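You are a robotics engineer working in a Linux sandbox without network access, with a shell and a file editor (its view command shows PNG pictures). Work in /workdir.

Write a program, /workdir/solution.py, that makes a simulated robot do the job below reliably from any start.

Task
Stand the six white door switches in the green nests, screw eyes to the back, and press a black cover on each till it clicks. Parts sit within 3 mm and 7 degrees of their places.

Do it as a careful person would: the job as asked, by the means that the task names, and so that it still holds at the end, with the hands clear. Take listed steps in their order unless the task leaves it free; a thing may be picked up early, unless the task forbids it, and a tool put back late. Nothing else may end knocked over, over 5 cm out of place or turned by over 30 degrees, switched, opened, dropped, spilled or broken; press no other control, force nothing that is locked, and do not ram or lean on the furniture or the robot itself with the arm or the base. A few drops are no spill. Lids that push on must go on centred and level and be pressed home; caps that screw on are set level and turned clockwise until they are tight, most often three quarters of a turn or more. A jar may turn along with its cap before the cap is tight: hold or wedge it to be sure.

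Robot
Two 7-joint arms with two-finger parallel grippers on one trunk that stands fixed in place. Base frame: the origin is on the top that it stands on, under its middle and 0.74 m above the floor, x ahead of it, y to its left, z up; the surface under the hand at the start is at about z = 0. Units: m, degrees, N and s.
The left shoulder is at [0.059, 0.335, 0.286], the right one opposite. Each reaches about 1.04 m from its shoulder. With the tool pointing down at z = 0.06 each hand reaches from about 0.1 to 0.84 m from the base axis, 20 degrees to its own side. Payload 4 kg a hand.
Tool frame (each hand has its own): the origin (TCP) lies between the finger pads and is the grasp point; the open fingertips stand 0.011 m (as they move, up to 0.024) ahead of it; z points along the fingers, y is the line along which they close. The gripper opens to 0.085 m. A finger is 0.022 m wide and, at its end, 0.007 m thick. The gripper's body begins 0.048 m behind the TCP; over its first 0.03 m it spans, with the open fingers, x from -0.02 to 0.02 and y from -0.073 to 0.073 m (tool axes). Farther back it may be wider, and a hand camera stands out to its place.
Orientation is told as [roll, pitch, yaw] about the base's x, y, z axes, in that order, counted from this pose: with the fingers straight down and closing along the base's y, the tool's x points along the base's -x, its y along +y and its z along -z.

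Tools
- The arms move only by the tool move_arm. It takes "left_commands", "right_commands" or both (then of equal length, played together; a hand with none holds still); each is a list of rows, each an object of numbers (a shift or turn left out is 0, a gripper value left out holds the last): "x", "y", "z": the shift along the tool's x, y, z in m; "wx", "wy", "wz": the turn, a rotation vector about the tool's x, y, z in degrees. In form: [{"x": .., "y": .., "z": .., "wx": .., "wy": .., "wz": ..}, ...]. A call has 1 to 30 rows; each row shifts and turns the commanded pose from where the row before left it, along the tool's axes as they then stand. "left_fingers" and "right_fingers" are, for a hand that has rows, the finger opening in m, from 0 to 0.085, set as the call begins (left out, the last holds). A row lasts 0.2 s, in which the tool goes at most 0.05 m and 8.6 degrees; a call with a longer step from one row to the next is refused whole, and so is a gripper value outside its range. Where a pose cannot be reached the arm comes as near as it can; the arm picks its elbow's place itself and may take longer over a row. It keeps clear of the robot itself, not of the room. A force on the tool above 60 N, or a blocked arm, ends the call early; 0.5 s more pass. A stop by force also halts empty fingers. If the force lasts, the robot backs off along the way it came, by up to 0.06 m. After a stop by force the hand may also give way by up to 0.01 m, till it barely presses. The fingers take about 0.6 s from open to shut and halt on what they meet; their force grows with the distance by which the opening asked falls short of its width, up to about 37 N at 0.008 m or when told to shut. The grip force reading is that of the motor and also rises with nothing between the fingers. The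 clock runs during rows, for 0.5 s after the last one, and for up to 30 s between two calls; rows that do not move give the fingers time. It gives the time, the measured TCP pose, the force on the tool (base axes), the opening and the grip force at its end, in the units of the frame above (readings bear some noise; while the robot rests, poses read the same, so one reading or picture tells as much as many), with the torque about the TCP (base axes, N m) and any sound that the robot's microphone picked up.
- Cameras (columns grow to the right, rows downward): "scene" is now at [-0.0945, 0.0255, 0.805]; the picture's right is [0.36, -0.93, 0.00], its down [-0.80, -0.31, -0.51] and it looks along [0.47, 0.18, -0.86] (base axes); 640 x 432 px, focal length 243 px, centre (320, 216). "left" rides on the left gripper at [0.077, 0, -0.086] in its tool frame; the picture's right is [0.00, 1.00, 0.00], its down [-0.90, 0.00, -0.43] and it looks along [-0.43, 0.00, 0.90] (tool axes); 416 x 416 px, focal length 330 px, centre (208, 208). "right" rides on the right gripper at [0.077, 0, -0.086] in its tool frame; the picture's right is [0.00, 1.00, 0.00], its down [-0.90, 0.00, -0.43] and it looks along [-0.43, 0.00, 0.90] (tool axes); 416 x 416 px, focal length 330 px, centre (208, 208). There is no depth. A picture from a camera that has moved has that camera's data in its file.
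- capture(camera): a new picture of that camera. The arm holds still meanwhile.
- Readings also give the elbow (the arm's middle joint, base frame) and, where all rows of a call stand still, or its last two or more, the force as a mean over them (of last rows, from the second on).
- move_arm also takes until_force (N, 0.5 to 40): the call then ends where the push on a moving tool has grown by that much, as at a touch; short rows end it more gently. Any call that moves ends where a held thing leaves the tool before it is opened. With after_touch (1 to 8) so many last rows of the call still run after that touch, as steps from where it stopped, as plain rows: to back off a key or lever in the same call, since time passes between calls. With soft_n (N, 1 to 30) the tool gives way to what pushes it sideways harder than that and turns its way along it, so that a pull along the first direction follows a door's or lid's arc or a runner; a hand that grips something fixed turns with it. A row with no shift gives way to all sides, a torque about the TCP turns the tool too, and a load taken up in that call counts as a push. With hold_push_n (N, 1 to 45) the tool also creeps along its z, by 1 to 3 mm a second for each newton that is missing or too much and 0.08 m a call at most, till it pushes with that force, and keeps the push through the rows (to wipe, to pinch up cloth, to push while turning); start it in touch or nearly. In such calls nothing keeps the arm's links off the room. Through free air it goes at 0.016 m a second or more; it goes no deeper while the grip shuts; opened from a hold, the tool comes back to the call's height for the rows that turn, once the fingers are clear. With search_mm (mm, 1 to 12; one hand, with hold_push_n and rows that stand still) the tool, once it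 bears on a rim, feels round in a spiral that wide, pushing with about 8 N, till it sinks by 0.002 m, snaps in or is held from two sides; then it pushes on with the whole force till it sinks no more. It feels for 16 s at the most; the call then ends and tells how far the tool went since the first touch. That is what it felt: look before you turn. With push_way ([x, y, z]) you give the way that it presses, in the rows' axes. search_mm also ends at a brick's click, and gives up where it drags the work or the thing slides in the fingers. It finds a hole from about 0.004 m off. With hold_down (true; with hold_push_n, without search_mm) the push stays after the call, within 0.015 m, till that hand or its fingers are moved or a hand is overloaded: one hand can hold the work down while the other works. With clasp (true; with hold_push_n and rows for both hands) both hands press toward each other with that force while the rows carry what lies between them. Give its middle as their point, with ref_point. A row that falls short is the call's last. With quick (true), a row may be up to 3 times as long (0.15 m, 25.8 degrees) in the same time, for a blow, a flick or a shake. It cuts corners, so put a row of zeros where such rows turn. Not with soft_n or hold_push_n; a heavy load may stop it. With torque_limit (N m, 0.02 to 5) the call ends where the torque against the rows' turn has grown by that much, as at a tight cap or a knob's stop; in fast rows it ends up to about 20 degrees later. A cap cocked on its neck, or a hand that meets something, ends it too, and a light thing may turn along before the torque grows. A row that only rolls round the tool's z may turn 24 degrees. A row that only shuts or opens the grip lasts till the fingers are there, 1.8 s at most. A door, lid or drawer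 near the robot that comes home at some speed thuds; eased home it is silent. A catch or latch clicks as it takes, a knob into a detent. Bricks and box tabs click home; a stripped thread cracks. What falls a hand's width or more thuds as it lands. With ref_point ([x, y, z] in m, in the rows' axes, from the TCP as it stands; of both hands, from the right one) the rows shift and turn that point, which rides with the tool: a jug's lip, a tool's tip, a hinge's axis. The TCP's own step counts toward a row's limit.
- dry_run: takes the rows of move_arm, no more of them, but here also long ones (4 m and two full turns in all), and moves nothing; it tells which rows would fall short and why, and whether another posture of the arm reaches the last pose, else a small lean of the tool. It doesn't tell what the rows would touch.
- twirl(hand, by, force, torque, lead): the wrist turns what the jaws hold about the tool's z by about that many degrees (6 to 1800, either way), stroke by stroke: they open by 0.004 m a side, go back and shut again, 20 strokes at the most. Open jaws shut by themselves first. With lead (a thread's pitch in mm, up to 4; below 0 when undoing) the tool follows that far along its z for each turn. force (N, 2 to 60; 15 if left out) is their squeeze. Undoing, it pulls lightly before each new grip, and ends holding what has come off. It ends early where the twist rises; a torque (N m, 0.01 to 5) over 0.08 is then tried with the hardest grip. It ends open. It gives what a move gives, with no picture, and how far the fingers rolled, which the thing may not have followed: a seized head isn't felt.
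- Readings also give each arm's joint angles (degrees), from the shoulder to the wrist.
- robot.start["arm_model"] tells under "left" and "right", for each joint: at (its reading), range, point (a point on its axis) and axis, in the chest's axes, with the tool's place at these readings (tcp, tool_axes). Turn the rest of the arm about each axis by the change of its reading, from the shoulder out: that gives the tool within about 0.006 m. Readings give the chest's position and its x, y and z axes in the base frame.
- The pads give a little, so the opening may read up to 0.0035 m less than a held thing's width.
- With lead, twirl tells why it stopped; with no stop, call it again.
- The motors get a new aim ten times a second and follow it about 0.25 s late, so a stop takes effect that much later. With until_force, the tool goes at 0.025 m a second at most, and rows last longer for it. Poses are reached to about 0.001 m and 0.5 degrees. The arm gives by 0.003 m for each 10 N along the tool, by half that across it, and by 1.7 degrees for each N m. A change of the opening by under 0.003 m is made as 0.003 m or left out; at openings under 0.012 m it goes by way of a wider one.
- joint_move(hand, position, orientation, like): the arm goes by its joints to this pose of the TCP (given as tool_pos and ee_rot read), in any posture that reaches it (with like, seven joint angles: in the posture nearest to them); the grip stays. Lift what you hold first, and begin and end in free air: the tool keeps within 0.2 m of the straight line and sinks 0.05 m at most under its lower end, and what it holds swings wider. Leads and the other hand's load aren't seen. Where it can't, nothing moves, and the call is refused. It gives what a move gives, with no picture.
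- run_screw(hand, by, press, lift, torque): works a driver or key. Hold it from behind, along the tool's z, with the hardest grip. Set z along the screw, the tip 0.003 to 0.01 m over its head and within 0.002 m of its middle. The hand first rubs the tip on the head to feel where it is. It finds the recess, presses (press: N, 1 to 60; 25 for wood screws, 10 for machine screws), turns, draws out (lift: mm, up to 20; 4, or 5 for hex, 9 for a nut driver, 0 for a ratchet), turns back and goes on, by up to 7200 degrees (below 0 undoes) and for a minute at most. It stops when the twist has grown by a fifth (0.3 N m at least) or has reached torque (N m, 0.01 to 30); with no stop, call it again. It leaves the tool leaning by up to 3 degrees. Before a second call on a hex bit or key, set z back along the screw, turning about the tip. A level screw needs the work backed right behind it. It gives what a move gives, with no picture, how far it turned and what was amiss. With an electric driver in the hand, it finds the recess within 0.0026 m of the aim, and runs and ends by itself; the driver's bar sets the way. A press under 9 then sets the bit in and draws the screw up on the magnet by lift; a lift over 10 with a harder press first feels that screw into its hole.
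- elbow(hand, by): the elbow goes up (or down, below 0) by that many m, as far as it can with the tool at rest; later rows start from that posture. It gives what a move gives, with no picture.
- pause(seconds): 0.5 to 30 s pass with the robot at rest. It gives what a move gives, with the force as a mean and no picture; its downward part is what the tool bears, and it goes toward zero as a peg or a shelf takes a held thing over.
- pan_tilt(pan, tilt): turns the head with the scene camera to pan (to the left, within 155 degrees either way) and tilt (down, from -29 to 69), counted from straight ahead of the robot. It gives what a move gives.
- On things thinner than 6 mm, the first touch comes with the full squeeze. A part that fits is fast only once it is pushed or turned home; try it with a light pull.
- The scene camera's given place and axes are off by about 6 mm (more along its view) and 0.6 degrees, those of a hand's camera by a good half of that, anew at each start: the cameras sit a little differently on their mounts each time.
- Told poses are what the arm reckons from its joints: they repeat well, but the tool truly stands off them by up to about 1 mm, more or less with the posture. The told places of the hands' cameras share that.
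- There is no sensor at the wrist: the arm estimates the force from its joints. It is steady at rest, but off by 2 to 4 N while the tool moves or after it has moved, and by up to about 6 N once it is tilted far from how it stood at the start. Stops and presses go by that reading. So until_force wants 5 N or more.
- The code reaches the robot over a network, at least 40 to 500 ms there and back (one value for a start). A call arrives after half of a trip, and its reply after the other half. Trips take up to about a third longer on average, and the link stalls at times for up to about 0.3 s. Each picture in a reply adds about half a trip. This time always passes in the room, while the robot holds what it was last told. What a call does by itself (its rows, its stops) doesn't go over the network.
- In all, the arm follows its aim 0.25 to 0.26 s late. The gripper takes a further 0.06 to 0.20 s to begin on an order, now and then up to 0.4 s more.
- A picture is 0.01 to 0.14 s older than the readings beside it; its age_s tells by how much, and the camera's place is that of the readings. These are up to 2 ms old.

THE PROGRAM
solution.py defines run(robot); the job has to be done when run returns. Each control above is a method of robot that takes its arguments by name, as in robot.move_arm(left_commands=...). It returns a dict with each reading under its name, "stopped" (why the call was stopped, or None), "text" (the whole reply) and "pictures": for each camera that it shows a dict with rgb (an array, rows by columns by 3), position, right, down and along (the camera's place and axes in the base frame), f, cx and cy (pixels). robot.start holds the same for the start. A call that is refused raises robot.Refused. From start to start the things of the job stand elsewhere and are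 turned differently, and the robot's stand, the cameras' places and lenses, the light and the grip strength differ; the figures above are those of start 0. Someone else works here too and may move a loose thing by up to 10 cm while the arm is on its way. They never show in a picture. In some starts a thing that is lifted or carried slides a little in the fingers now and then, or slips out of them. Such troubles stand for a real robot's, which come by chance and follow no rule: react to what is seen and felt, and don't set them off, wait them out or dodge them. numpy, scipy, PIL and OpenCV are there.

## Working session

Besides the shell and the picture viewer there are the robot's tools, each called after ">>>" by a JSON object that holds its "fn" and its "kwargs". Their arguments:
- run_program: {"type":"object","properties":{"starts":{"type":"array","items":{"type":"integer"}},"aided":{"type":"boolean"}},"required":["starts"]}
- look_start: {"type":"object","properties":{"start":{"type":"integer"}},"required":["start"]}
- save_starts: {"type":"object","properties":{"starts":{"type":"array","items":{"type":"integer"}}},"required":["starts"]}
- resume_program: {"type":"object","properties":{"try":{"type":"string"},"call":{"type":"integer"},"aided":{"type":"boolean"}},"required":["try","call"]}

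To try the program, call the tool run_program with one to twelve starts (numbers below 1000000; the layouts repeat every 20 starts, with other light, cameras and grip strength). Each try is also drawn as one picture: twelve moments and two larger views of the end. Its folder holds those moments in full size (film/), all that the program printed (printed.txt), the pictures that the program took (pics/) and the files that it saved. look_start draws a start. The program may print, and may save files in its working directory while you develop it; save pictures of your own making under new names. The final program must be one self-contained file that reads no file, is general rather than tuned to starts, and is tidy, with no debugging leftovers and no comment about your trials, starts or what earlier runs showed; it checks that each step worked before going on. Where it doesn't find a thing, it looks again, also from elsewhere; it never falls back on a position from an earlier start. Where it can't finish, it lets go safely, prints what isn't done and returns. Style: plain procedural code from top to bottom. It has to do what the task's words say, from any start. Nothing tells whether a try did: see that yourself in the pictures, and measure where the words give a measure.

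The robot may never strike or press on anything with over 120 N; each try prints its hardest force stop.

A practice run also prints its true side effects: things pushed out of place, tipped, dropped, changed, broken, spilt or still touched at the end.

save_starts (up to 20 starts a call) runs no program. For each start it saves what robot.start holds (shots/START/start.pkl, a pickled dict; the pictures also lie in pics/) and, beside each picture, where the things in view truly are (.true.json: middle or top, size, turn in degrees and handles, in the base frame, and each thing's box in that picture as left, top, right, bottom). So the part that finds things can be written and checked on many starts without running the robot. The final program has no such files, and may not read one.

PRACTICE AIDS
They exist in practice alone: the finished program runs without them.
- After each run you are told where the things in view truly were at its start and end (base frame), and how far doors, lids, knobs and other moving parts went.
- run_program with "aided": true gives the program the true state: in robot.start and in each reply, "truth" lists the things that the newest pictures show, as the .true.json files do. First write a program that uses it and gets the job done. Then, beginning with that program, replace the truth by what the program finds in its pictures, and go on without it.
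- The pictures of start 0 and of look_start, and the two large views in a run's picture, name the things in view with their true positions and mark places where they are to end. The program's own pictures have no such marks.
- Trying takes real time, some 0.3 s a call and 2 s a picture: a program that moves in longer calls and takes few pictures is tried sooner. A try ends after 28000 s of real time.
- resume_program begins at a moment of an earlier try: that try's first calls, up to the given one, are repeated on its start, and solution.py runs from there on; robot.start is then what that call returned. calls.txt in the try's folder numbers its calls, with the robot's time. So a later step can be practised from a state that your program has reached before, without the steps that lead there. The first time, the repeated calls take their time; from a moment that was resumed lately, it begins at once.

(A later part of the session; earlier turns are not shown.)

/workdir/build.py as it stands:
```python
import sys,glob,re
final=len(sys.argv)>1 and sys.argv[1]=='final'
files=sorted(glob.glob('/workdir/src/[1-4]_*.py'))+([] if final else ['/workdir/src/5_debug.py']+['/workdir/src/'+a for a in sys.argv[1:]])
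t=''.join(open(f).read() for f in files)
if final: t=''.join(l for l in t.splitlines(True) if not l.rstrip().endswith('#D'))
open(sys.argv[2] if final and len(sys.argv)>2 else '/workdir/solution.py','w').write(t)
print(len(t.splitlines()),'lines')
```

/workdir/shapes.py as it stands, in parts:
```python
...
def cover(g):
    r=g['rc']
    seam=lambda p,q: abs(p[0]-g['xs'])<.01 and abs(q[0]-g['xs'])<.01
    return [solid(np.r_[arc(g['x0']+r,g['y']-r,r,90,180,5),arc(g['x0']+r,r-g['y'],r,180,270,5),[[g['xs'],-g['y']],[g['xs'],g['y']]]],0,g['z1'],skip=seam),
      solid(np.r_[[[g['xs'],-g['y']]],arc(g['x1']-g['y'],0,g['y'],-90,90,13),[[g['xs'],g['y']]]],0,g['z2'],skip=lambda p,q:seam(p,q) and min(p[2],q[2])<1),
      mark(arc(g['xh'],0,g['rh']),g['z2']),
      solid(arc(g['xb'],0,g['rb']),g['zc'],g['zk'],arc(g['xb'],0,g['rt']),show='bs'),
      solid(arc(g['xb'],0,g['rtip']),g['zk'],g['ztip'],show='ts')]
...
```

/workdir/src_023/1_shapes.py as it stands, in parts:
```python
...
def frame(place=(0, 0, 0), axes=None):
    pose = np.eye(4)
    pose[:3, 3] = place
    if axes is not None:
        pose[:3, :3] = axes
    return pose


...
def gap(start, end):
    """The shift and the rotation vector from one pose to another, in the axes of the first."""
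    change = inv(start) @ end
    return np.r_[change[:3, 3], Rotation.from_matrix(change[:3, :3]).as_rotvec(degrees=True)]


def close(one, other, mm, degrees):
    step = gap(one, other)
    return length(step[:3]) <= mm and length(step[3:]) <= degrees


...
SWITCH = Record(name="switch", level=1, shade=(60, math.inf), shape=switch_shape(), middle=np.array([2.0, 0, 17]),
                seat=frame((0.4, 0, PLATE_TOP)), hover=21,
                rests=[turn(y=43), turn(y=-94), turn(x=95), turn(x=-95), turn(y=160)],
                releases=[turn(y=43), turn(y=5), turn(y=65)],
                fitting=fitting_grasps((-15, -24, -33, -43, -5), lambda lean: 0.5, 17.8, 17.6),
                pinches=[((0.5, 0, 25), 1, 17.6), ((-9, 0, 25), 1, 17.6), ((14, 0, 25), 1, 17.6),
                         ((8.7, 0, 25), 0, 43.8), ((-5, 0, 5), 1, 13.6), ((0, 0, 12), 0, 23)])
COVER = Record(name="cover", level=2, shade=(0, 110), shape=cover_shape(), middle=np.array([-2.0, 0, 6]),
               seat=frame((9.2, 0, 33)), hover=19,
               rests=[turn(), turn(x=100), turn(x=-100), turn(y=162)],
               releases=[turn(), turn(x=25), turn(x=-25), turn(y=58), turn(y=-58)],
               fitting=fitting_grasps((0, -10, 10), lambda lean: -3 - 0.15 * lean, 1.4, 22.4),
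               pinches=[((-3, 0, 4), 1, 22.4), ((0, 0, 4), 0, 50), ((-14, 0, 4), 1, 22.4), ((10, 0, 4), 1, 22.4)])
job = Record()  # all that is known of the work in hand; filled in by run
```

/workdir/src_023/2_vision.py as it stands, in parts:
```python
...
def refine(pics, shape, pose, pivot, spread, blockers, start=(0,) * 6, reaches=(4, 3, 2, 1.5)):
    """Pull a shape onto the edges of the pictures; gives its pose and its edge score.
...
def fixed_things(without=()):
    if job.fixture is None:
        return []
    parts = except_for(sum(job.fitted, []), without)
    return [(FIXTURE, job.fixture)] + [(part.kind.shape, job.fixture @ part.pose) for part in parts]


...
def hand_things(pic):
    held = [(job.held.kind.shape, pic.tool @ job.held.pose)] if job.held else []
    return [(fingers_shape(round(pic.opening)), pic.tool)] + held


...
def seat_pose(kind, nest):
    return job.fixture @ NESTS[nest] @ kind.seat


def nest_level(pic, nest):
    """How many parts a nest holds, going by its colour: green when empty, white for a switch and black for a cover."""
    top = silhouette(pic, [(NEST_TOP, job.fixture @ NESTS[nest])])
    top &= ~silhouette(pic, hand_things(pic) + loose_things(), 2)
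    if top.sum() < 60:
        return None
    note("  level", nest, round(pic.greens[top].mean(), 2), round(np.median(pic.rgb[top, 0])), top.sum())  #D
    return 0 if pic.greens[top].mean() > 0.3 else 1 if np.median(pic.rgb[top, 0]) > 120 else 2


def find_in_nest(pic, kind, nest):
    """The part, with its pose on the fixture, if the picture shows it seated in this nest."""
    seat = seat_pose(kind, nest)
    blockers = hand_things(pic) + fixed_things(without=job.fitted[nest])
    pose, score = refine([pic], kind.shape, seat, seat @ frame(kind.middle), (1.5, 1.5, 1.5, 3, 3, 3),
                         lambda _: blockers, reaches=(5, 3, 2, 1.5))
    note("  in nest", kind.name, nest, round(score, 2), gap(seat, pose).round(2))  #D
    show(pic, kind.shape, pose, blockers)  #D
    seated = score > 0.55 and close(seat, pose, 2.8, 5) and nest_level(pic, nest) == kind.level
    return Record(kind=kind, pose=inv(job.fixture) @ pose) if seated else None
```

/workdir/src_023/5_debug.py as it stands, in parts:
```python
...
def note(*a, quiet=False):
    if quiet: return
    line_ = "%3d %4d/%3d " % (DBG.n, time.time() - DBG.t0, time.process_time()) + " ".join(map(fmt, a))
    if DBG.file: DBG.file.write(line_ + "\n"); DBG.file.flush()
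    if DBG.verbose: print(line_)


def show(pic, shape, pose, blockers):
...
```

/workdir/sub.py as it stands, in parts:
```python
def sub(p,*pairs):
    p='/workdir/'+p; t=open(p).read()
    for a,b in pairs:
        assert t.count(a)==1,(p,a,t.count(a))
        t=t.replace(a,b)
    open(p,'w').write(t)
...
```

```bash
cd /workdir && python3 - <<'E'
from sub import sub
sub('src/2_vision.py',
('''def nest_level(pic, nest):
    """How many parts a nest holds, going by its colour: green when empty, white for a switch and black for a cover."""
''','''def fit_at_seat(pic, kind, nest):
    seat = seat_pose(kind, nest)
    blockers = hand_things(pic) + fixed_things(without=job.fitted[nest])
    return refine([pic], kind.shape, seat, seat @ frame(kind.middle), (1.5, 1.5, 1.5, 3, 3, 3), lambda _: blockers,
                  reaches=(5, 3, 2, 1.5))


def nest_level(pic, nest):
    """How many parts a nest holds: green is none, white one and black two. As black can glare, edges count too."""
'''),
('''    note("  level", nest, round(pic.greens[top].mean(), 2), round(np.median(pic.rgb[top, 0])), top.sum())  #D
    return 0 if pic.greens[top].mean() > 0.3 else 1 if np.median(pic.rgb[top, 0]) > 120 else 2
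''','''    if pic.greens[top].mean() > 0.3:
        return 0
    switch_lead = fit_at_seat(pic, SWITCH, nest)[1] - fit_at_seat(pic, COVER, nest)[1]
    note("  level", nest, round(pic.greens[top].mean(), 2), round(np.median(pic.rgb[top, 0])), round(switch_lead, 2), top.sum())  #D
    return SWITCH.level if np.median(pic.rgb[top, 0]) + 200 * switch_lead > 115 else COVER.level
'''),
('''    seat = seat_pose(kind, nest)
    blockers = hand_things(pic) + fixed_things(without=job.fitted[nest])
    pose, score = refine([pic], kind.shape, seat, seat @ frame(kind.middle), (1.5, 1.5, 1.5, 3, 3, 3),
                         lambda _: blockers, reaches=(5, 3, 2, 1.5))
    note("  in nest", kind.name, nest, round(score, 2), gap(seat, pose).round(2))  #D
    show(pic, kind.shape, pose, blockers)  #D
    seated = score > 0.55 and close(seat, pose, 2.8, 5) and nest_level(pic, nest) == kind.level
''','''    pose, score = fit_at_seat(pic, kind, nest)
    note("  in nest", kind.name, nest, round(score, 2), gap(seat_pose(kind, nest), pose).round(2))  #D
    show(pic, kind.shape, pose, hand_things(pic))  #D
    seated = score > 0.55 and close(seat_pose(kind, nest), pose, 2.8, 5) and nest_level(pic, nest) == kind.level
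'''))
sub('src/1_shapes.py',('shade=(0, 110)','shade=(0, 140)'))
E
grep -hE " touch |work in|pressed" runs/018_*/log.txt runs/017_*/log.txt | cut -c1-150 | grep -B1 -A1 "work in" | grep -v '^--' | head -60;  grep -hE " touch " runs/018_*/log.txt runs/017_*/log.txt | awk '{print $6}' | tr -d ')' | sort -n | tr '\n' ' '
```

```text
455  795/133   touch (0.2 0.1 3.4) [0.9 -2.3 4.3] 646.3 click
456  800/133   work in 649.3 ):_it_sank_and_bears_again,_or_i clicksnap
456  800/133   pressed (0.5 0.7 -0.6) [-0.1 -2.5 1.5] clicksnap
171  268/ 40   touch (-0.1 0.1 3.1) [-1.3 -0.9 3.8] 231.4 click
172  272/ 40   work in 233.8 :_it_sank_and_bears_again,_or_is clicksnap
172  272/ 40   pressed (-0.7 -0.1 -0.3) [0.0 -0.2 3.8] clicksnap
453  910/179   touch (0.2 0.6 3.1) [-0.9 -1.5 6.2] 739.9 click
454  915/179   work in 742.8 ):_it_sank_and_bears_again,_or_i clicksnap
454  915/179   pressed (0.3 0.4 -0.2) [0.0 0.7 1.9] clicksnap
513 1032/203   pressed (0.3 0.5 -0.4) [-1.8 -4.2 18.7] snap
 89  170/ 29   work in 157.3 :_it_sank_and_bears_again,_or_is 
 95  187/ 30   work in 171.6 :_it_sank_and_bears_again,_or_is 
185  349/ 45   touch (0.6 1.1 4.7) [-0.4 0.1 3.9] 322.7 click
186  355/ 45   work in 326.4 ):_it_sank_and_bears_again,_or_i clicksnap
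186  355/ 45   pressed (0.3 0.3 0) [-1.4 -0.5 2.2] clicksnap
276  565/ 82   touch (-0.3 0.3 3.2) [-0.9 -0.8 3.9] 502.3 
277  572/ 82   work in 507.1 ):_it_sank_and_bears_again,_or_i snap
277  572/ 82   pressed (0.3 -0.4 0.2) [-1.1 0.1 2.1] snap
357  757/118   touch (0.1 0.1 2.9) [-0.6 -0.4 5.2] 660.9 click
358  763/119   work in 665.3 ):_it_sank_and_bears_again,_or_i clicksnap
358  763/119   pressed (1 -0.6 -0.6) [-1.7 -0.7 2.4] clicksnap
240  416/ 80   touch (0.7 -0.1 4.1) [-2.2 1.1 5.0] 345.1 
241  437/ 80   work in 357.2 :_it_sank_and_bears_again,_or_is snap
241  437/ 80   pressed (-0.8 -3.2 0.1) [0.2 1.9 -1.6] snap
446  825/135   pressed (0.7 0.5 -0.4) [-0.3 -1.8 21.4] snap
 64  141/ 20   work in 93.5 :_it_sank_and_bears_again,_or_is 
178  391/ 36   touch (0.1 -0.1 1.4) [0.3 -0.9 0.8] 244.7 
232  514/ 41   touch (0 0.1 2.3) [-1.2 0.2 5.9] 326.8 click
233  521/ 41   work in 330.3 ):_it_sank_and_bears_again,_or_i clicksnap
233  521/ 41   pressed (-0.4 -0.5 -1) [0.2 -0.2 1.3] clicksnap
276  598/ 46   touch (0.1 0.3 3.6) [0.8 -1.2 5.3] 381.8 click
277  604/ 46   work in 384.8 ):_it_sank_and_bears_again,_or_i clicksnap
277  604/ 46   pressed (0.2 0.1 -0) [1.1 -0.9 1.0] clicksnap
175  385/ 45   touch (0 -0.2 2.4) [-0.8 -0.2 8.3] 238.3 click
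176  391/ 45   work in 240.5 :_it_sank_and_bears_again,_or_is clicksnap
176  391/ 45   pressed (0.4 -0.4 -0.8) [-2.0 -0.3 4.2] clicksnap
196  454/ 49   touch (0.8 0 2.6) [0.2 -0.5 2.7] 271.3 click
197  480/ 49   work in 288.5  click
199  485/ 49   pressed (2.4 3.2 -0.8) [-6.4 -9.3 25.5] clicksnap
220  530/ 51   touch (-0.4 0.5 2.8) [-3.5 -1.1 7.9] 320.0 click
221  539/ 51   work in 325.1 :_it_sank_and_bears_again,_or_is clicksnap
221  539/ 51   pressed (1 1.4 -0.6) [-1.3 -1.9 5.6] clicksnap
247  585/ 54   touch (0.6 0.5 3.4) [-0.2 0.8 6.6] 361.4 click
248  594/ 54   work in 366.0 ):_it_sank_and_bears_again,_or_i clicksnap
248  594/ 54   pressed (-1.8 -0.7 -0.1) [-1.1 0.7 2.8] clicksnap
178  402/ 41   touch (-0.2 0.5 2.3) [-1.2 0.8 3.3] 253.4 click
179  417/ 41   work in 259.1 :_it_sank_and_bears_again,_or_is clicksnap
179  417/ 41   pressed (0.6 2 -1.3) [0.4 0.0 -0.2] clicksnap
202  475/ 46   touch (0.4 0.2 2.9) [-0.1 -0.1 2.7] 294.3 click
203  507/ 46   work in 311.7  click
204  511/ 46   pressed (-0.7 0.2 -1.4) [0.9 -0.8 18.4] clicksnap
227  569/ 48   touch (-0.1 -0 2.6) [-0.2 -1.5 4.5] 354.4 click
228  575/ 48   work in 356.9 :_it_sank_and_bears_again,_or_is clicksnap
228  575/ 48   pressed (-0.8 -0.7 -1.2) [-0.4 0.5 2.7] clicksnap
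253  627/ 51   touch (-0.2 0.4 3) [-0.8 -0.4 3.8] 397.1 
254  661/ 51   work in 414.3  
257  668/ 51   pressed (1 -0.5 -0.4) [-1.3 -1.6 22.4] snap
321  783/ 58   touch (-0.3 0.5 4.6) [-2.1 -1.2 4.2] 495.5 click
322  787/ 58   work in 498.2 ):_it_sank_and_bears_again,_or_i clicksnap
322  787/ 58   pressed (1 0.4 -0.2) [0.3 0.1 0.9] clicksnap
-0.7 -0.6 -0.5 -0.3 -0.2 -0.2 -0.2 -0.1 -0.1 -0.1 -0.1 -0.1 -0 -0 0 0 0 0.1 0.1 0.1 0.1 0.1 0.1 0.1 0.1 0.2 0.2 0.2 0.3 0.3 0.3 0.3 0.3 0.3 0.3 0.4 0.4 0.4 0.5 0.5 0.5 0.5 0.5 0.6 0.6 0.6 0.6 0.7 0.8 0.9 1.1 1.1 1.2 1.3 1.3 1.7 2.9 3.1 3.4 14.3 15.7 16.6 16.6 
```

```bash
cd /workdir && for f in t_press.py t_press2.py t_under.py t_pre2.py; do echo "== $f"; head -c 1500 $f; done; grep -h "in nest switch" runs/017_*/log.txt runs/018_*/log.txt | sed -E 's/.*in nest switch//' | head -30
```

```text
== t_press.py
import glob,re,sys,numpy as np
R=[]
for f in sorted(glob.glob('runs/0*/log.txt')):
    if f<'runs/008': continue
    seq=[];hand=None
    for l in open(f):
        if re.search(' PLAN (cover|switch)',l): hand=l.split(' PLAN ')[1].split()[1]
        g=re.search(r' press (\d+) \((.*)\) \[(.*)\] ?(.*)',l)
        if g:
            if g[1]=='6':
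                seq=[]; R.append((f[5:-8],int(l.split()[0]),hand,seq))
            seq.append((int(g[1]),np.array(g[2].split(),float),np.array(g[3].split(),float),'snap' in g[4]))
print(len(R),'presses; no snap',sum(not r[3][-1][3] for r in R))
for r in R:
    if not r[3][-1][3] or r[3][-1][0]>=15: print(r[:3],' '.join('%d:%.1f/%.0f'%(s[0],s[1][2],s[2][2]) for s in r[3]),r[3][-1][1][:2],r[3][-1][3])
from collections import Counter
for h in ('left','right'):
    print(h,sorted(Counter(r[3][-1][0] for r in R if r[3][-1][3] and r[2]==h).items()))
    F=[r[3][-2][2][2] for r in R if r[3][-1][3] and len(r[3])>1 and r[2]==h]; print(' force before snap pct',np.percentile(F,[5,25,50,75,95,100]).round(1))
    Z=[r[3][-2][1][2] for r in R if r[3][-1][3] and len(r[3])>1 and r[2]==h]; print(' z before snap',np.percentile(Z,[5,25,50,75,95,100]).round(1))
    Z=[r[3][-1][1][2] for r in R if r[3][-1][3] and r[2]==h]; print(' z after snap',np.percentile(Z,[0,5,25,50,75,95,100]).round(1))
== t_press2.py
import glob,re,sys,numpy as np
def presses(pats):
  R=[]
  for f in sorted(sum((glob.glob(p+'/log.txt') for p in pats),[])):
    sw={}; cur=None
    for l in open(f):
        g=re.search(r' PLAN (cover|switch) (\w+) nest (\S+) .* to <(.*?)>',l)
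        if g: hand,nest=g[2],g[3]; k=0
        g=re.search(r'in hand \[(\S+) \((.*?)\)\] \[(\S+) \((.*?)\)\] ?(\w*)',l)
        if g: ih=(float(g[1]),np.array(g[2].split(),float),float(g[3]),np.array(g[4].split(),float),g[5])
        g=re.search(r'in nest (\w+) (\d) (\S+) \((.*)\)',l)
        if g and g[1]=='switch': sw[g[2]]=np.array(g[4].split(),float)
        if g and g[1]=='cover' and cur: cur['after']=np.array(g[4].split(),float)
        g=re.search(r'move \w+ \d+ \{\} <.*\|(.*)> err',l)
        if g: ang=np.array(g[1].split(),float)
        g=re.search(r' press (\d+) \((.*)\) \[(.*)\] ?(.*)',l)
        if g:
            if g[1]=='6':
                cur=dict(run=f[5:-8],call=int(l.split()[0]),hand=hand,nest=nest,k=k,ih=ih,sw=sw.get(nest,np.zeros(6)),flip=abs(ang[2])<90,lean=ang[1],seq=[],after=np.zeros(6)); R.append(cur); k+=1
            cur['seq'].append((np.array(g[2].split(),float),np.array(g[3].split(),float))); cur['snap']='snap' in g[4]; cur['click']='click' in g[4]
  return R
if __name__=='__main__':
  R=[r for r in presses(sys.argv[1:]) if r['k']==0]
  np.set_printoptions(precision=2,suppress=True,linewidth=170)
  for h in ('left','right'):
    for fl in (False,True):
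      for c in (False,True):
        Q=[r for r in R == t_under.py
from rp import *
S=load_mod(); R=pickle.load(open('/tmp/strays.pkl','rb')); rows=[]
for idx,zs in ((12,(0,4.5)),(10,(6.5,24.5))):
  r=R[idx]; P=list(pics(S,r['d'],r['ns']).values())
  for z in zs:
    ims=[]
    for p in P:
        X,Y=np.meshgrid(np.arange(-30,34,.125),np.arange(-14,14,.125))
        px=S.project(p,S.apply(S.inv(p.camera)@r['pose'],np.stack([X,Y,X*0+z],-1))).astype(np.float32)
        im=cv2.remap(p.rgb,px[...,0],px[...,1],cv2.INTER_CUBIC)[...,::-1]*(2.6 if idx==12 else 1)
        im=np.clip(im,0,255).astype(np.uint8).copy()
        for x in range(-30,34,5):
            for y in range(-10,11,5): cv2.circle(im,(int((x+30)*8),int((y+14)*8)),2 if x==0 else 1,(0,0,255),-1)
        ims.append(im)
    rows.append(np.hstack(ims))
cv2.imwrite('v/a.png',np.vstack(rows))
== t_pre2.py
from rp import *
S=load_mod(); D=pickle.load(open('/tmp/pre.pkl','rb'))
def pic_of(e):
    class Rb:
        def capture(s,camera): return e['reply']
    vars(S.job).update(robot=Rb(),mount=e['mount'],held=None,reading=e['reading'],fixture=e['fx'],fitted=[[]],loose=[],free=np.zeros(S.MAP_SIZE,bool))
    return S.capture(e['hand'])
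if __name__=='__main__':
  R=[]
  for e in D:
    pic=pic_of(e)
    usable = ~S.silhouette(pic, S.hand_things(pic), 4) & ~S.silhouette(pic, S.fixed_things(), 2)
    ev = np.where(usable, np.where(S.grown(pic.other & usable, 1), 1, -1), 0).astype(np.float32)
    p=S.fit_loose(pic,getattr(S,e['kind'].upper()),e['pose'],ev)
    R.append((p.score,e['d'][5:],e['n'],e['kind'],S.fmt(getattr(p,'detail','')),S.gap(e['pose'],p.pose).round(1)))
  R.sort(key=lambda r:r[0])
  for r in R[:32]: print(round(r[0],2),*r[1:])
  print(np.percentile([r[0] for r in R],[5,25,50,75,95]))
 1 0.85 (0.44 0.19 -0.19 0.17 -0.55 0.23)
 2 0.86 (0.4 -0.51 -0.24 0.01 -0.3 0.42)
 0 0.88 (0.03 -0.3 -0.34 0.11 -0.69 0.58)
 4 0.83 (0.99 0.72 -0.36 0.26 -1.24 0.02)
 5 0.87 (0.8 0.68 -0.26 0.19 -0.57 0.09)
 3 0.86 (0.06 0.09 -0.38 0.09 -0.82 0.08)
 1 0.78 (0.29 -0.5 -0.51 0.12 -0.4 0.3)
 2 0.84 (0.7 -0.4 -0.52 -0.1 -1.62 0.16)
 0 0.82 (0.54 0.67 -0.2 0.48 -1.69 -0.31)
 5 0.83 (0.3 0.36 -0.32 0.1 -2.24 0.12)
 3 0.84 (0.32 -0.54 -0.29 -0.06 -1.94 0.06)
 4 0.84 (0.68 0.71 -0.33 0.18 -1.78 0.13)
 1 0.76 (0.13 -0.51 -0.5 -0.04 0.17 0.29)
 2 0.78 (0.51 0.41 -0.28 0.19 -1.48 0.35)
 0 0.81 (0.64 0.64 -0.19 0.25 -1.77 -0.17)
 5 0.79 (-0.01 -0.46 -0.09 -0.09 -2.08 -0.19)
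 3 0.84 (0.94 0.64 -0.41 0.25 -2.04 0.21)
 4 0.86 (0.3 0.36 -0.51 0.1 -1.95 0.15)
 1 0.77 (0.09 -0.42 -0.7 0.09 -0.8 0.15)
 2 0.81 (0.12 -0.38 -0.49 0.08 -0.59 0.69)
 0 0.8 (0.17 -0.41 -0.55 -0.24 -0.78 0.47)
 5 0.77 (0.55 0.68 -0.46 0.15 -0.8 0.35)
 3 0.76 (0.62 -0.4 -0.65 0.25 -1.49 0.08)
 4 0.76 (0.71 -0.26 -0.94 0.52 -1.23 0.11)
 2 0.78 (0.06 -0.08 0.08 0.2 -0.58 -0.42)
 0 0.78 (-0.68 0.31 -0.09 -0.19 -0.37 0.14)
 1 0.85 (-0.12 -0.56 -0.64 0.1 -1.1 -0.23)
 3 0.86 (0.24 -0.41 -0.44 0.25 -1.35 0.22)
 4 0.83 (1.01 -0.44 -0.35 0.28 -1.45 -0.02)
 5 0.83 (0.22 -0.41 -0.62 0.18 -1.64 -0.46)
```

```bash
cd /workdir && python3 build.py && python3 -c "import solution"
```

```text
1584 lines
```

>>> {"fn": "run_program", "kwargs": {"starts": [215,223,224,226,227,228], "aided": false}}

```text
start 215: the program ran to its end; ended at 518 s after 306 calls; force stops 0; side effects: none; picture: runs/025_start215/film.png
truly, at the start (base frame, m): white door switch middle [0.242, -0.011, 0.008], turned 13.0 degrees; white door switch middle [0.242, -0.076, 0.008], turned 1.0 degrees; white door switch middle [0.322, -0.013, 0.008], turned -20.0 degrees; white door switch middle [0.322, -0.076, 0.008], turned -4.0 degrees; white door switch middle [0.402, -0.013, 0.008], turned -20.0 degrees; white door switch middle [0.402, -0.076, 0.008], turned 7.0 degrees; black switch cover middle [0.13, 0.251, 0.008], turned -178.0 degrees; black switch cover middle [0.272, 0.33, 0.008], turned -10.0 degrees; black switch cover middle [0.166, 0.089, 0.008], turned -120.0 degrees; black switch cover middle [0.427, 0.097, 0.008], turned -87.0 degrees; black switch cover middle [0.226, 0.25, 0.008], turned -157.0 degrees; black switch cover middle [0.165, 0.167, 0.008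], turned -9.0 degrees; fifth switch plunger middle [0.405, -0.014, 0.031], slid to 0.0 (shut 0.0, open 0.008); third switch plunger middle [0.325, -0.014, 0.031], slid to 0.0 (shut 0.0, open 0.008); sixth switch plunger middle [0.406, -0.075, 0.031], slid to 0.0 (shut 0.0, open 0.008); fourth switch plunger middle [0.326, -0.076, 0.031], slid to 0.0 (shut 0.0, open 0.008)
truly, at the end (base frame, m): white door switch middle [0.288, 0.076, 0.024], turned 0.0 degrees; white door switch middle [0.362, 0.185, 0.024], turned 1.0 degrees; white door switch middle [0.363, 0.129, 0.024], turned -2.0 degrees; white door switch middle [0.363, 0.076, 0.024], turned 0.0 degrees; black switch cover middle [0.363, 0.076, 0.041], turned 0.0 degrees; black switch cover middle [0.362, 0.185, 0.041], turned 1.0 degrees; black switch cover middle [0.289, 0.131, 0.041], turned 0.0 degrees; black switch cover middle [0.288, 0.076, 0.041], turned 0.0 degrees; black switch cover middle [0.363, 0.129, 0.041], turned -2.0 degrees; black switch cover middle [0.288, 0.184, 0.041], turned 0.0 degrees; leaflet middle [0.537, -0.38, 0.133], turned -90.0 degrees; leaflet middle [0.467, 0.76, 0.133], turned -90.0 degrees; yellow slider middle [0.388, -0.24, 0.008], turned -100.0 degrees; white terminal base middle [0.333, -0.265, 0.014], turned -82.0 degrees; black plunger middle [0.263, -0.283, 0.035], turned -90.0 degrees; steel spring middle [0.333, -0.205, 0.007], turned -90.0 degrees
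truly, parts that move: fifth switch plunger slides from 0 (shut) to 8 (open) mm: 0 at the start, 0 to 0 on the way, 0 at the end; third switch plunger slides from 0 (shut) to 8 (open) mm: 0 at the start, 0 to 6.9 on the way, 0 at the end; sixth switch plunger slides from 0 (shut) to 8 (open) mm: 0 at the start, 0 to 0 on the way, 0 at the end; fourth switch plunger slides from 0 (shut) to 8 (open) mm: 0 at the start, 0 to 0 on the way, 0 at the end; second cover tip slides from 0 (shut) to 4 (open) mm: 0 at the start, 0 to 0 on the way, 0 at the end; fourth cover tip slides from 0 (shut) to 4 (open) mm: 0 at the start, 0 to 0 on the way, 0 at the end; sixth cover tip slides from 0 (shut) to 4 (open) mm: 0 at the start, 0 to 0 on the way, 0 at the end; third cover tip slides from 0 (shut) to 4 (open) mm: 0 at the start, 0 to 0 on the way, 0 at the end
Every nest has its switch.
Every nest has its cover.

start 223: the program ran to its end; ended at 534 s after 351 calls; force stops 0; side effects: none; picture: runs/025_start223/film.png
truly, at the start (base frame, m): white door switch middle [0.192, -0.061, 0.008], turned 13.0 degrees; white door switch middle [0.192, -0.126, 0.008], turned 1.0 degrees; white door switch middle [0.272, -0.063, 0.008], turned -20.0 degrees; white door switch middle [0.272, -0.126, 0.008], turned -4.0 degrees; white door switch middle [0.352, -0.063, 0.008], turned -20.0 degrees; white door switch middle [0.352, -0.126, 0.008], turned 7.0 degrees; black switch cover middle [0.223, 0.21, 0.008], turned -23.0 degrees; black switch cover middle [0.237, 0.304, 0.008], turned 2.0 degrees; black switch cover middle [0.331, 0.258, 0.008], turned -168.0 degrees; black switch cover middle [0.055, 0.196, 0.008], turned -137.0 degrees; black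 switch cover middle [0.327, 0.318, 0.008], turned -94.0 degrees; black switch cover middle [0.172, 0.294, 0.008], turned 90.0 degrees; fifth switch plunger middle [0.355, -0.064, 0.031], slid to 0.0 (shut 0.0, open 0.008); sixth switch plunger middle [0.356, -0.125, 0.031], slid to 0.0 (shut 0.0, open 0.008); third switch plunger middle [0.275, -0.064, 0.031], slid to 0.0 (shut 0.0, open 0.008); fourth switch plunger middle [0.276, -0.126, 0.031], slid to 0.0 (shut 0.0, open 0.008)
truly, at the end (base frame, m): white door switch middle [0.238, 0.08, 0.024], turned 0.0 degrees; white door switch middle [0.313, 0.026, 0.024], turned 0.0 degrees; white door switch middle [0.238, 0.027, 0.024], turned 0.0 degrees; white door switch middle [0.313, 0.134, 0.024], turned 0.0 degrees; white door switch middle [0.312, 0.08, 0.024], turned 0.0 degrees; black switch cover middle [0.238, 0.134, 0.041], turned 0.0 degrees; black switch cover middle [0.312, 0.08, 0.041], turned 0.0 degrees; black switch cover middle [0.313, 0.026, 0.041], turned 0.0 degrees; black switch cover middle [0.238, 0.08, 0.041], turned 0.0 degrees; black switch cover middle [0.313, 0.134, 0.041], turned 0.0 degrees; black switch cover middle [0.238, 0.027, 0.041], turned 0.0 degrees; leaflet middle [0.487, -0.43, 0.133], turned -90.0 degrees; leaflet middle [0.417, 0.71, 0.133], turned -90.0 degrees; yellow slider middle [0.338, -0.29, 0.008], turned -100.0 degrees; white terminal base middle [0.283, -0.315, 0.014], turned -82.0 degrees; steel spring middle [0.283, -0.255, 0.007], turned -90.0 degrees
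truly, parts that move: fifth switch plunger slides from 0 (shut) to 8 (open) mm: 0 at the start, 0 to 7.8 on the way, 0 at the end; sixth switch plunger slides from 0 (shut) to 8 (open) mm: 0 at the start, 0 to 0 on the way, 0 at the end; third switch plunger slides from 0 (shut) to 8 (open) mm: 0 at the start, 0 to 6.4 on the way, 0 at the end; fourth switch plunger slides from 0 (shut) to 8 (open) mm: 0 at the start, 0 to 7.6 on the way, 0 at the end; third cover tip slides from 0 (shut) to 4 (open) mm: 0 at the start, 0 to 0 on the way, 0 at the end; fifth cover tip slides from 0 (shut) to 4 (open) mm: 0 at the start, 0 to 0 on the way, 0 at the end; first cover tip slides from 0 (shut) to 4 (open) mm: 0 at the start, 0 to 0 on the way, 0 at the end; second cover tip slides from 0 (shut) to 4 (open) mm: 0 at the start, 0 to 0 on the way, 0 at the end
Every nest has its switch.
Every nest has its cover.

start 224: the program ran to its end; ended at 541 s after 327 calls; force stops 0; side effects: none; picture: runs/025_start224/film.png
truly, at the start (base frame, m): white door switch middle [0.242, 0.089, 0.008], turned 13.0 degrees; white door switch middle [0.242, 0.024, 0.008], turned 1.0 degrees; white door switch middle [0.322, 0.087, 0.008], turned -20.0 degrees; white door switch middle [0.322, 0.024, 0.008], turned -4.0 degrees; white door switch middle [0.402, 0.087, 0.008], turned -20.0 degrees; white door switch middle [0.402, 0.024, 0.008], turned 7.0 degrees; black switch cover middle [0.191, 0.154, 0.008], turned 144.0 degrees; black switch cover middle [0.214, 0.238, 0.008], turned -45.0 degrees; black switch cover middle [0.266, 0.458, 0.008], turned 35.0 degrees; black switch cover middle [0.336, 0.354, 0.008], turned -23.0 degrees; black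 switch cover middle [0.141, 0.221, 0.008], turned -118.0 degrees; fifth switch plunger middle [0.405, 0.086, 0.031], slid to 0.0 (shut 0.0, open 0.008); sixth switch plunger middle [0.406, 0.025, 0.031], slid to 0.0 (shut 0.0, open 0.008); leaflet middle [0.577, 0.277, 0.133], turned -88.0 degrees; fourth cover tip middle [0.324, 0.359, 0.018], slid to 0.0 (shut 0.0, open 0.004); steel spring middle [0.333, -0.105, 0.007], turned -90.0 degrees
truly, at the end (base frame, m): white door switch middle [0.288, 0.176, 0.024], turned 0.0 degrees; white door switch middle [0.363, 0.23, 0.024], turned 0.0 degrees; white door switch middle [0.363, 0.284, 0.024], turned 0.0 degrees; white door switch middle [0.363, 0.176, 0.024], turned 0.0 degrees; black switch cover middle [0.289, 0.23, 0.041], turned 0.0 degrees; black switch cover middle [0.363, 0.176, 0.041], turned 0.0 degrees; black switch cover middle [0.363, 0.284, 0.041], turned 0.0 degrees; black switch cover middle [0.363, 0.23, 0.041], turned 0.0 degrees; black switch cover middle [0.288, 0.284, 0.041], turned 0.0 degrees; black switch cover middle [0.288, 0.176, 0.041], turned 0.0 degrees; leaflet middle [0.537, -0.28, 0.133], turned -90.0 degrees; white terminal base middle [0.333, -0.165, 0.014], turned -82.0 degrees; black plunger middle [0.263, -0.183, 0.035], turned -90.0 degrees; yellow slider middle [0.388, -0.14, 0.008], turned -100.0 degrees; leaflet middle [0.466, 0.86, 0.133], turned -90.0 degrees; third cover tip middle [0.35, 0.284, 0.051], slid to 0.0 (shut 0.0, open 0.004)
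truly, parts that move: fifth switch plunger slides from 0 (shut) to 8 (open) mm: 0 at the start, 0 to 0 on the way, 0 at the end; sixth switch plunger slides from 0 (shut) to 8 (open) mm: 0 at the start, 0 to 0 on the way, 0 at the end; fourth cover tip slides from 0 (shut) to 4 (open) mm: 0 at the start, 0 to 0 on the way, 0 at the end; sixth cover tip slides from 0 (shut) to 4 (open) mm: 0 at the start, 0 to 0 on the way, 0 at the end; third cover tip slides from 0 (shut) to 4 (open) mm: 0 at the start, 0 to 0 on the way, 0 at the end; third switch plunger slides from 0 (shut) to 8 (open) mm: 0 at the start, 0 to 0 on the way, 0 at the end; fourth switch plunger slides from 0 (shut) to 8 (open) mm: 0 at the start, 0 to 0 on the way, 0 at the end; first cover tip slides from 0 (shut) to 4 (open) mm: 0 at the start, 0 to 0 on the way, 0 at the end
Every nest has its switch.
Every nest has its cover.

start 226: the program ran to its end; ended at 612 s after 321 calls; force stops 0; side effects: none; picture: runs/025_start226/film.png
truly, at the start (base frame, m): white door switch middle [0.242, 0.039, 0.008], turned 13.0 degrees; white door switch middle [0.242, -0.026, 0.008], turned 1.0 degrees; white door switch middle [0.322, 0.037, 0.008], turned -20.0 degrees; white door switch middle [0.322, -0.026, 0.008], turned -4.0 degrees; white door switch middle [0.402, 0.037, 0.008], turned -20.0 degrees; white door switch middle [0.402, -0.026, 0.008], turned 7.0 degrees; black switch cover middle [0.146, 0.114, 0.008], turned -179.0 degrees; black switch cover middle [0.226, 0.304, 0.008], turned -145.0 degrees; black switch cover middle [0.144, 0.242, 0.008], turned 156.0 degrees; black switch cover middle [0.462, 0.435, 0.008], turned -33.0 degrees; black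 switch cover middle [0.39, 0.421, 0.008], turned -39.0 degrees; black switch cover middle [0.155, 0.355, 0.008], turned 57.0 degrees; fourth cover tip middle [0.45, 0.443, 0.018], slid to 0.0 (shut 0.0, open 0.004); fifth switch plunger middle [0.405, 0.036, 0.031], slid to 0.0 (shut 0.0, open 0.008); fifth cover tip middle [0.38, 0.43, 0.018], slid to 0.0 (shut 0.0, open 0.004); third switch plunger middle [0.325, 0.036, 0.031], slid to 0.0 (shut 0.0, open 0.008)
truly, at the end (base frame, m): white door switch middle [0.289, 0.127, 0.024], turned 0.0 degrees; white door switch middle [0.363, 0.234, 0.024], turned 0.0 degrees; white door switch middle [0.363, 0.181, 0.024], turned 0.0 degrees; white door switch middle [0.363, 0.127, 0.024], turned 0.0 degrees; black switch cover middle [0.289, 0.181, 0.041], turned 0.0 degrees; black switch cover middle [0.363, 0.127, 0.041], turned 0.0 degrees; black switch cover middle [0.289, 0.234, 0.041], turned 0.0 degrees; black switch cover middle [0.363, 0.234, 0.041], turned 0.0 degrees; black switch cover middle [0.363, 0.181, 0.041], turned 0.0 degrees; black switch cover middle [0.289, 0.127, 0.041], turned 0.0 degrees; leaflet middle [0.537, -0.33, 0.133], turned -90.0 degrees; white terminal base middle [0.333, -0.215, 0.014], turned -82.0 degrees; yellow slider middle [0.388, -0.19, 0.008], turned -100.0 degrees; black plunger middle [0.263, -0.233, 0.035], turned -90.0 degrees; leaflet middle [0.466, 0.81, 0.133], turned -90.0 degrees; brass contact middle [0.263, -0.191, 0.02], turned -90.0 degrees
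truly, parts that move: fourth cover tip slides from 0 (shut) to 4 (open) mm: 0 at the start, 0 to 0 on the way, 0 at the end; fifth switch plunger slides from 0 (shut) to 8 (open) mm: 0 at the start, 0 to 0 on the way, 0 at the end; fifth cover tip slides from 0 (shut) to 4 (open) mm: 0 at the start, 0 to 0 on the way, 0 at the end; third switch plunger slides from 0 (shut) to 8 (open) mm: 0 at the start, 0 to 0 on the way, 0 at the end; second cover tip slides from 0 (shut) to 4 (open) mm: 0 at the start, 0 to 0 on the way, 0 at the end; first cover tip slides from 0 (shut) to 4 (open) mm: 0 at the start, 0 to 0 on the way, 0 at the end; third cover tip slides from 0 (shut) to 4 (open) mm: 0 at the start, 0 to 0 on the way, 0 at the end; first switch plunger slides from 0 (shut) to 8 (open) mm: 0 at the start, 0 to 0 on the way, 0 at the end
Every nest has its switch.
Every nest has its cover.

start 227: the program ran to its end; ended at 503 s after 319 calls; force stops 0; side effects: none; picture: runs/025_start227/film.png
truly, at the start (base frame, m): white door switch middle [0.192, -0.061, 0.008], turned 13.0 degrees; white door switch middle [0.192, -0.126, 0.008], turned 1.0 degrees; white door switch middle [0.272, -0.063, 0.008], turned -20.0 degrees; white door switch middle [0.272, -0.126, 0.008], turned -4.0 degrees; white door switch middle [0.352, -0.063, 0.008], turned -20.0 degrees; white door switch middle [0.352, -0.126, 0.008], turned 7.0 degrees; black switch cover middle [0.28, 0.205, 0.008], turned 105.0 degrees; black switch cover middle [0.173, 0.174, 0.008], turned -109.0 degrees; black switch cover middle [-0.001, 0.218, 0.008], turned 144.0 degrees; black switch cover middle [0.13, 0.091, 0.008], turned -106.0 degrees; black switch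 cover middle [0.293, 0.326, 0.008], turned 122.0 degrees; black switch cover middle [0.109, 0.188, 0.008], turned 177.0 degrees; sixth switch plunger middle [0.356, -0.125, 0.031], slid to 0.0 (shut 0.0, open 0.008); fifth switch plunger middle [0.355, -0.064, 0.031], slid to 0.0 (shut 0.0, open 0.008); leaflet middle [0.541, 0.142, 0.133], turned -78.0 degrees; yellow slider middle [0.338, -0.29, 0.008], turned -100.0 degrees
truly, at the end (base frame, m): white door switch middle [0.239, 0.08, 0.024], turned 0.0 degrees; white door switch middle [0.312, 0.026, 0.024], turned 0.0 degrees; white door switch middle [0.238, 0.026, 0.024], turned 0.0 degrees; white door switch middle [0.312, 0.134, 0.024], turned 0.0 degrees; white door switch middle [0.312, 0.08, 0.024], turned 0.0 degrees; black switch cover middle [0.312, 0.08, 0.041], turned 0.0 degrees; black switch cover middle [0.238, 0.026, 0.041], turned 0.0 degrees; black switch cover middle [0.312, 0.026, 0.041], turned 0.0 degrees; black switch cover middle [0.239, 0.08, 0.041], turned 0.0 degrees; black switch cover middle [0.312, 0.134, 0.041], turned 0.0 degrees; black switch cover middle [0.239, 0.135, 0.041], turned 0.0 degrees; leaflet middle [0.487, -0.43, 0.133], turned -90.0 degrees; leaflet middle [0.417, 0.71, 0.133], turned -90.0 degrees; yellow slider middle [0.338, -0.29, 0.008], turned -100.0 degrees; white terminal base middle [0.283, -0.315, 0.014], turned -82.0 degrees; steel spring middle [0.283, -0.255, 0.007], turned -90.0 degrees
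truly, parts that move: sixth switch plunger slides from 0 (shut) to 8 (open) mm: 0 at the start, 0 to 0 on the way, 0 at the end; fifth switch plunger slides from 0 (shut) to 8 (open) mm: 0 at the start, 0 to 0 on the way, 0 at the end; fifth cover tip slides from 0 (shut) to 4 (open) mm: 0 at the start, 0 to 0 on the way, 0 at the end; first cover tip slides from 0 (shut) to 4 (open) mm: 0 at the start, 0 to 0 on the way, 0 at the end; second cover tip slides from 0 (shut) to 4 (open) mm: 0 at the start, 0 to 0 on the way, 0 at the end; fourth cover tip slides from 0 (shut) to 4 (open) mm: 0 at the start, 0 to 0 on the way, 0 at the end; sixth cover tip slides from 0 (shut) to 4 (open) mm: 0 at the start, 0 to 0 on the way, 0 at the end; third switch plunger slides from 0 (shut) to 8 (open) mm: 0 at the start, 0 to 0 on the way, 0 at the end
Every nest has its switch.
Every nest has its cover.

start 228: the program ran to its end; ended at 619 s after 347 calls; force stops 0; side effects: none; picture: runs/025_start228/film.png
truly, at the start (base frame, m): white door switch middle [0.242, 0.089, 0.008], turned 13.0 degrees; white door switch middle [0.242, 0.024, 0.008], turned 1.0 degrees; white door switch middle [0.322, 0.087, 0.008], turned -20.0 degrees; white door switch middle [0.322, 0.024, 0.008], turned -4.0 degrees; white door switch middle [0.402, 0.087, 0.008], turned -20.0 degrees; white door switch middle [0.402, 0.024, 0.008], turned 7.0 degrees; black switch cover middle [0.163, 0.272, 0.008], turned -24.0 degrees; black switch cover middle [0.484, 0.474, 0.008], turned -146.0 degrees; black switch cover middle [0.207, 0.216, 0.008], turned 9.0 degrees; black switch cover middle [0.378, 0.388, 0.008], turned -88.0 degrees; sixth switch plunger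 middle [0.406, 0.025, 0.031], slid to 0.0 (shut 0.0, open 0.008); fourth switch plunger middle [0.326, 0.024, 0.031], slid to 0.0 (shut 0.0, open 0.008); fifth switch plunger middle [0.405, 0.086, 0.031], slid to 0.0 (shut 0.0, open 0.008); third switch plunger middle [0.325, 0.086, 0.031], slid to 0.0 (shut 0.0, open 0.008); leaflet middle [0.551, 0.157, 0.133], turned -89.0 degrees; second cover tip middle [0.496, 0.482, 0.018], slid to 0.0 (shut 0.0, open 0.004)
truly, at the end (base frame, m): white door switch middle [0.289, 0.177, 0.024], turned 0.0 degrees; white door switch middle [0.363, 0.23, 0.024], turned 0.0 degrees; white door switch middle [0.363, 0.285, 0.024], turned 0.0 degrees; white door switch middle [0.363, 0.177, 0.024], turned 0.0 degrees; black switch cover middle [0.363, 0.285, 0.041], turned 0.0 degrees; black switch cover middle [0.363, 0.23, 0.041], turned 0.0 degrees; black switch cover middle [0.289, 0.177, 0.041], turned 0.0 degrees; black switch cover middle [0.288, 0.284, 0.041], turned 0.0 degrees; black switch cover middle [0.289, 0.229, 0.041], turned 0.0 degrees; black switch cover middle [0.363, 0.176, 0.041], turned 0.0 degrees; leaflet middle [0.537, -0.28, 0.133], turned -90.0 degrees; white terminal base middle [0.333, -0.165, 0.014], turned -82.0 degrees; black plunger middle [0.263, -0.183, 0.035], turned -90.0 degrees; yellow slider middle [0.388, -0.14, 0.008], turned -100.0 degrees; leaflet middle [0.466, 0.86, 0.133], turned -90.0 degrees; first cover tip middle [0.35, 0.285, 0.051], slid to 0.0 (shut 0.0, open 0.004)
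truly, parts that move: sixth switch plunger slides from 0 (shut) to 8 (open) mm: 0 at the start, 0 to 0 on the way, 0 at the end; fourth switch plunger slides from 0 (shut) to 8 (open) mm: 0 at the start, 0 to 0 on the way, 0 at the end; fifth switch plunger slides from 0 (shut) to 8 (open) mm: 0 at the start, 0 to 0 on the way, 0 at the end; third switch plunger slides from 0 (shut) to 8 (open) mm: 0 at the start, 0 to 0 on the way, 0 at the end; second cover tip slides from 0 (shut) to 4 (open) mm: 0 at the start, 0 to 0 on the way, 0 at the end; sixth cover tip slides from 0 (shut) to 4 (open) mm: 0 at the start, 0 to 0 on the way, 0 at the end; fifth cover tip slides from 0 (shut) to 4 (open) mm: 0 at the start, 0 to 0 on the way, 0 at the end; third cover tip slides from 0 (shut) to 4 (open) mm: 0 at the start, 0 to 0 on the way, 0 at the end
Every nest has its switch.
Every nest has its cover.
```

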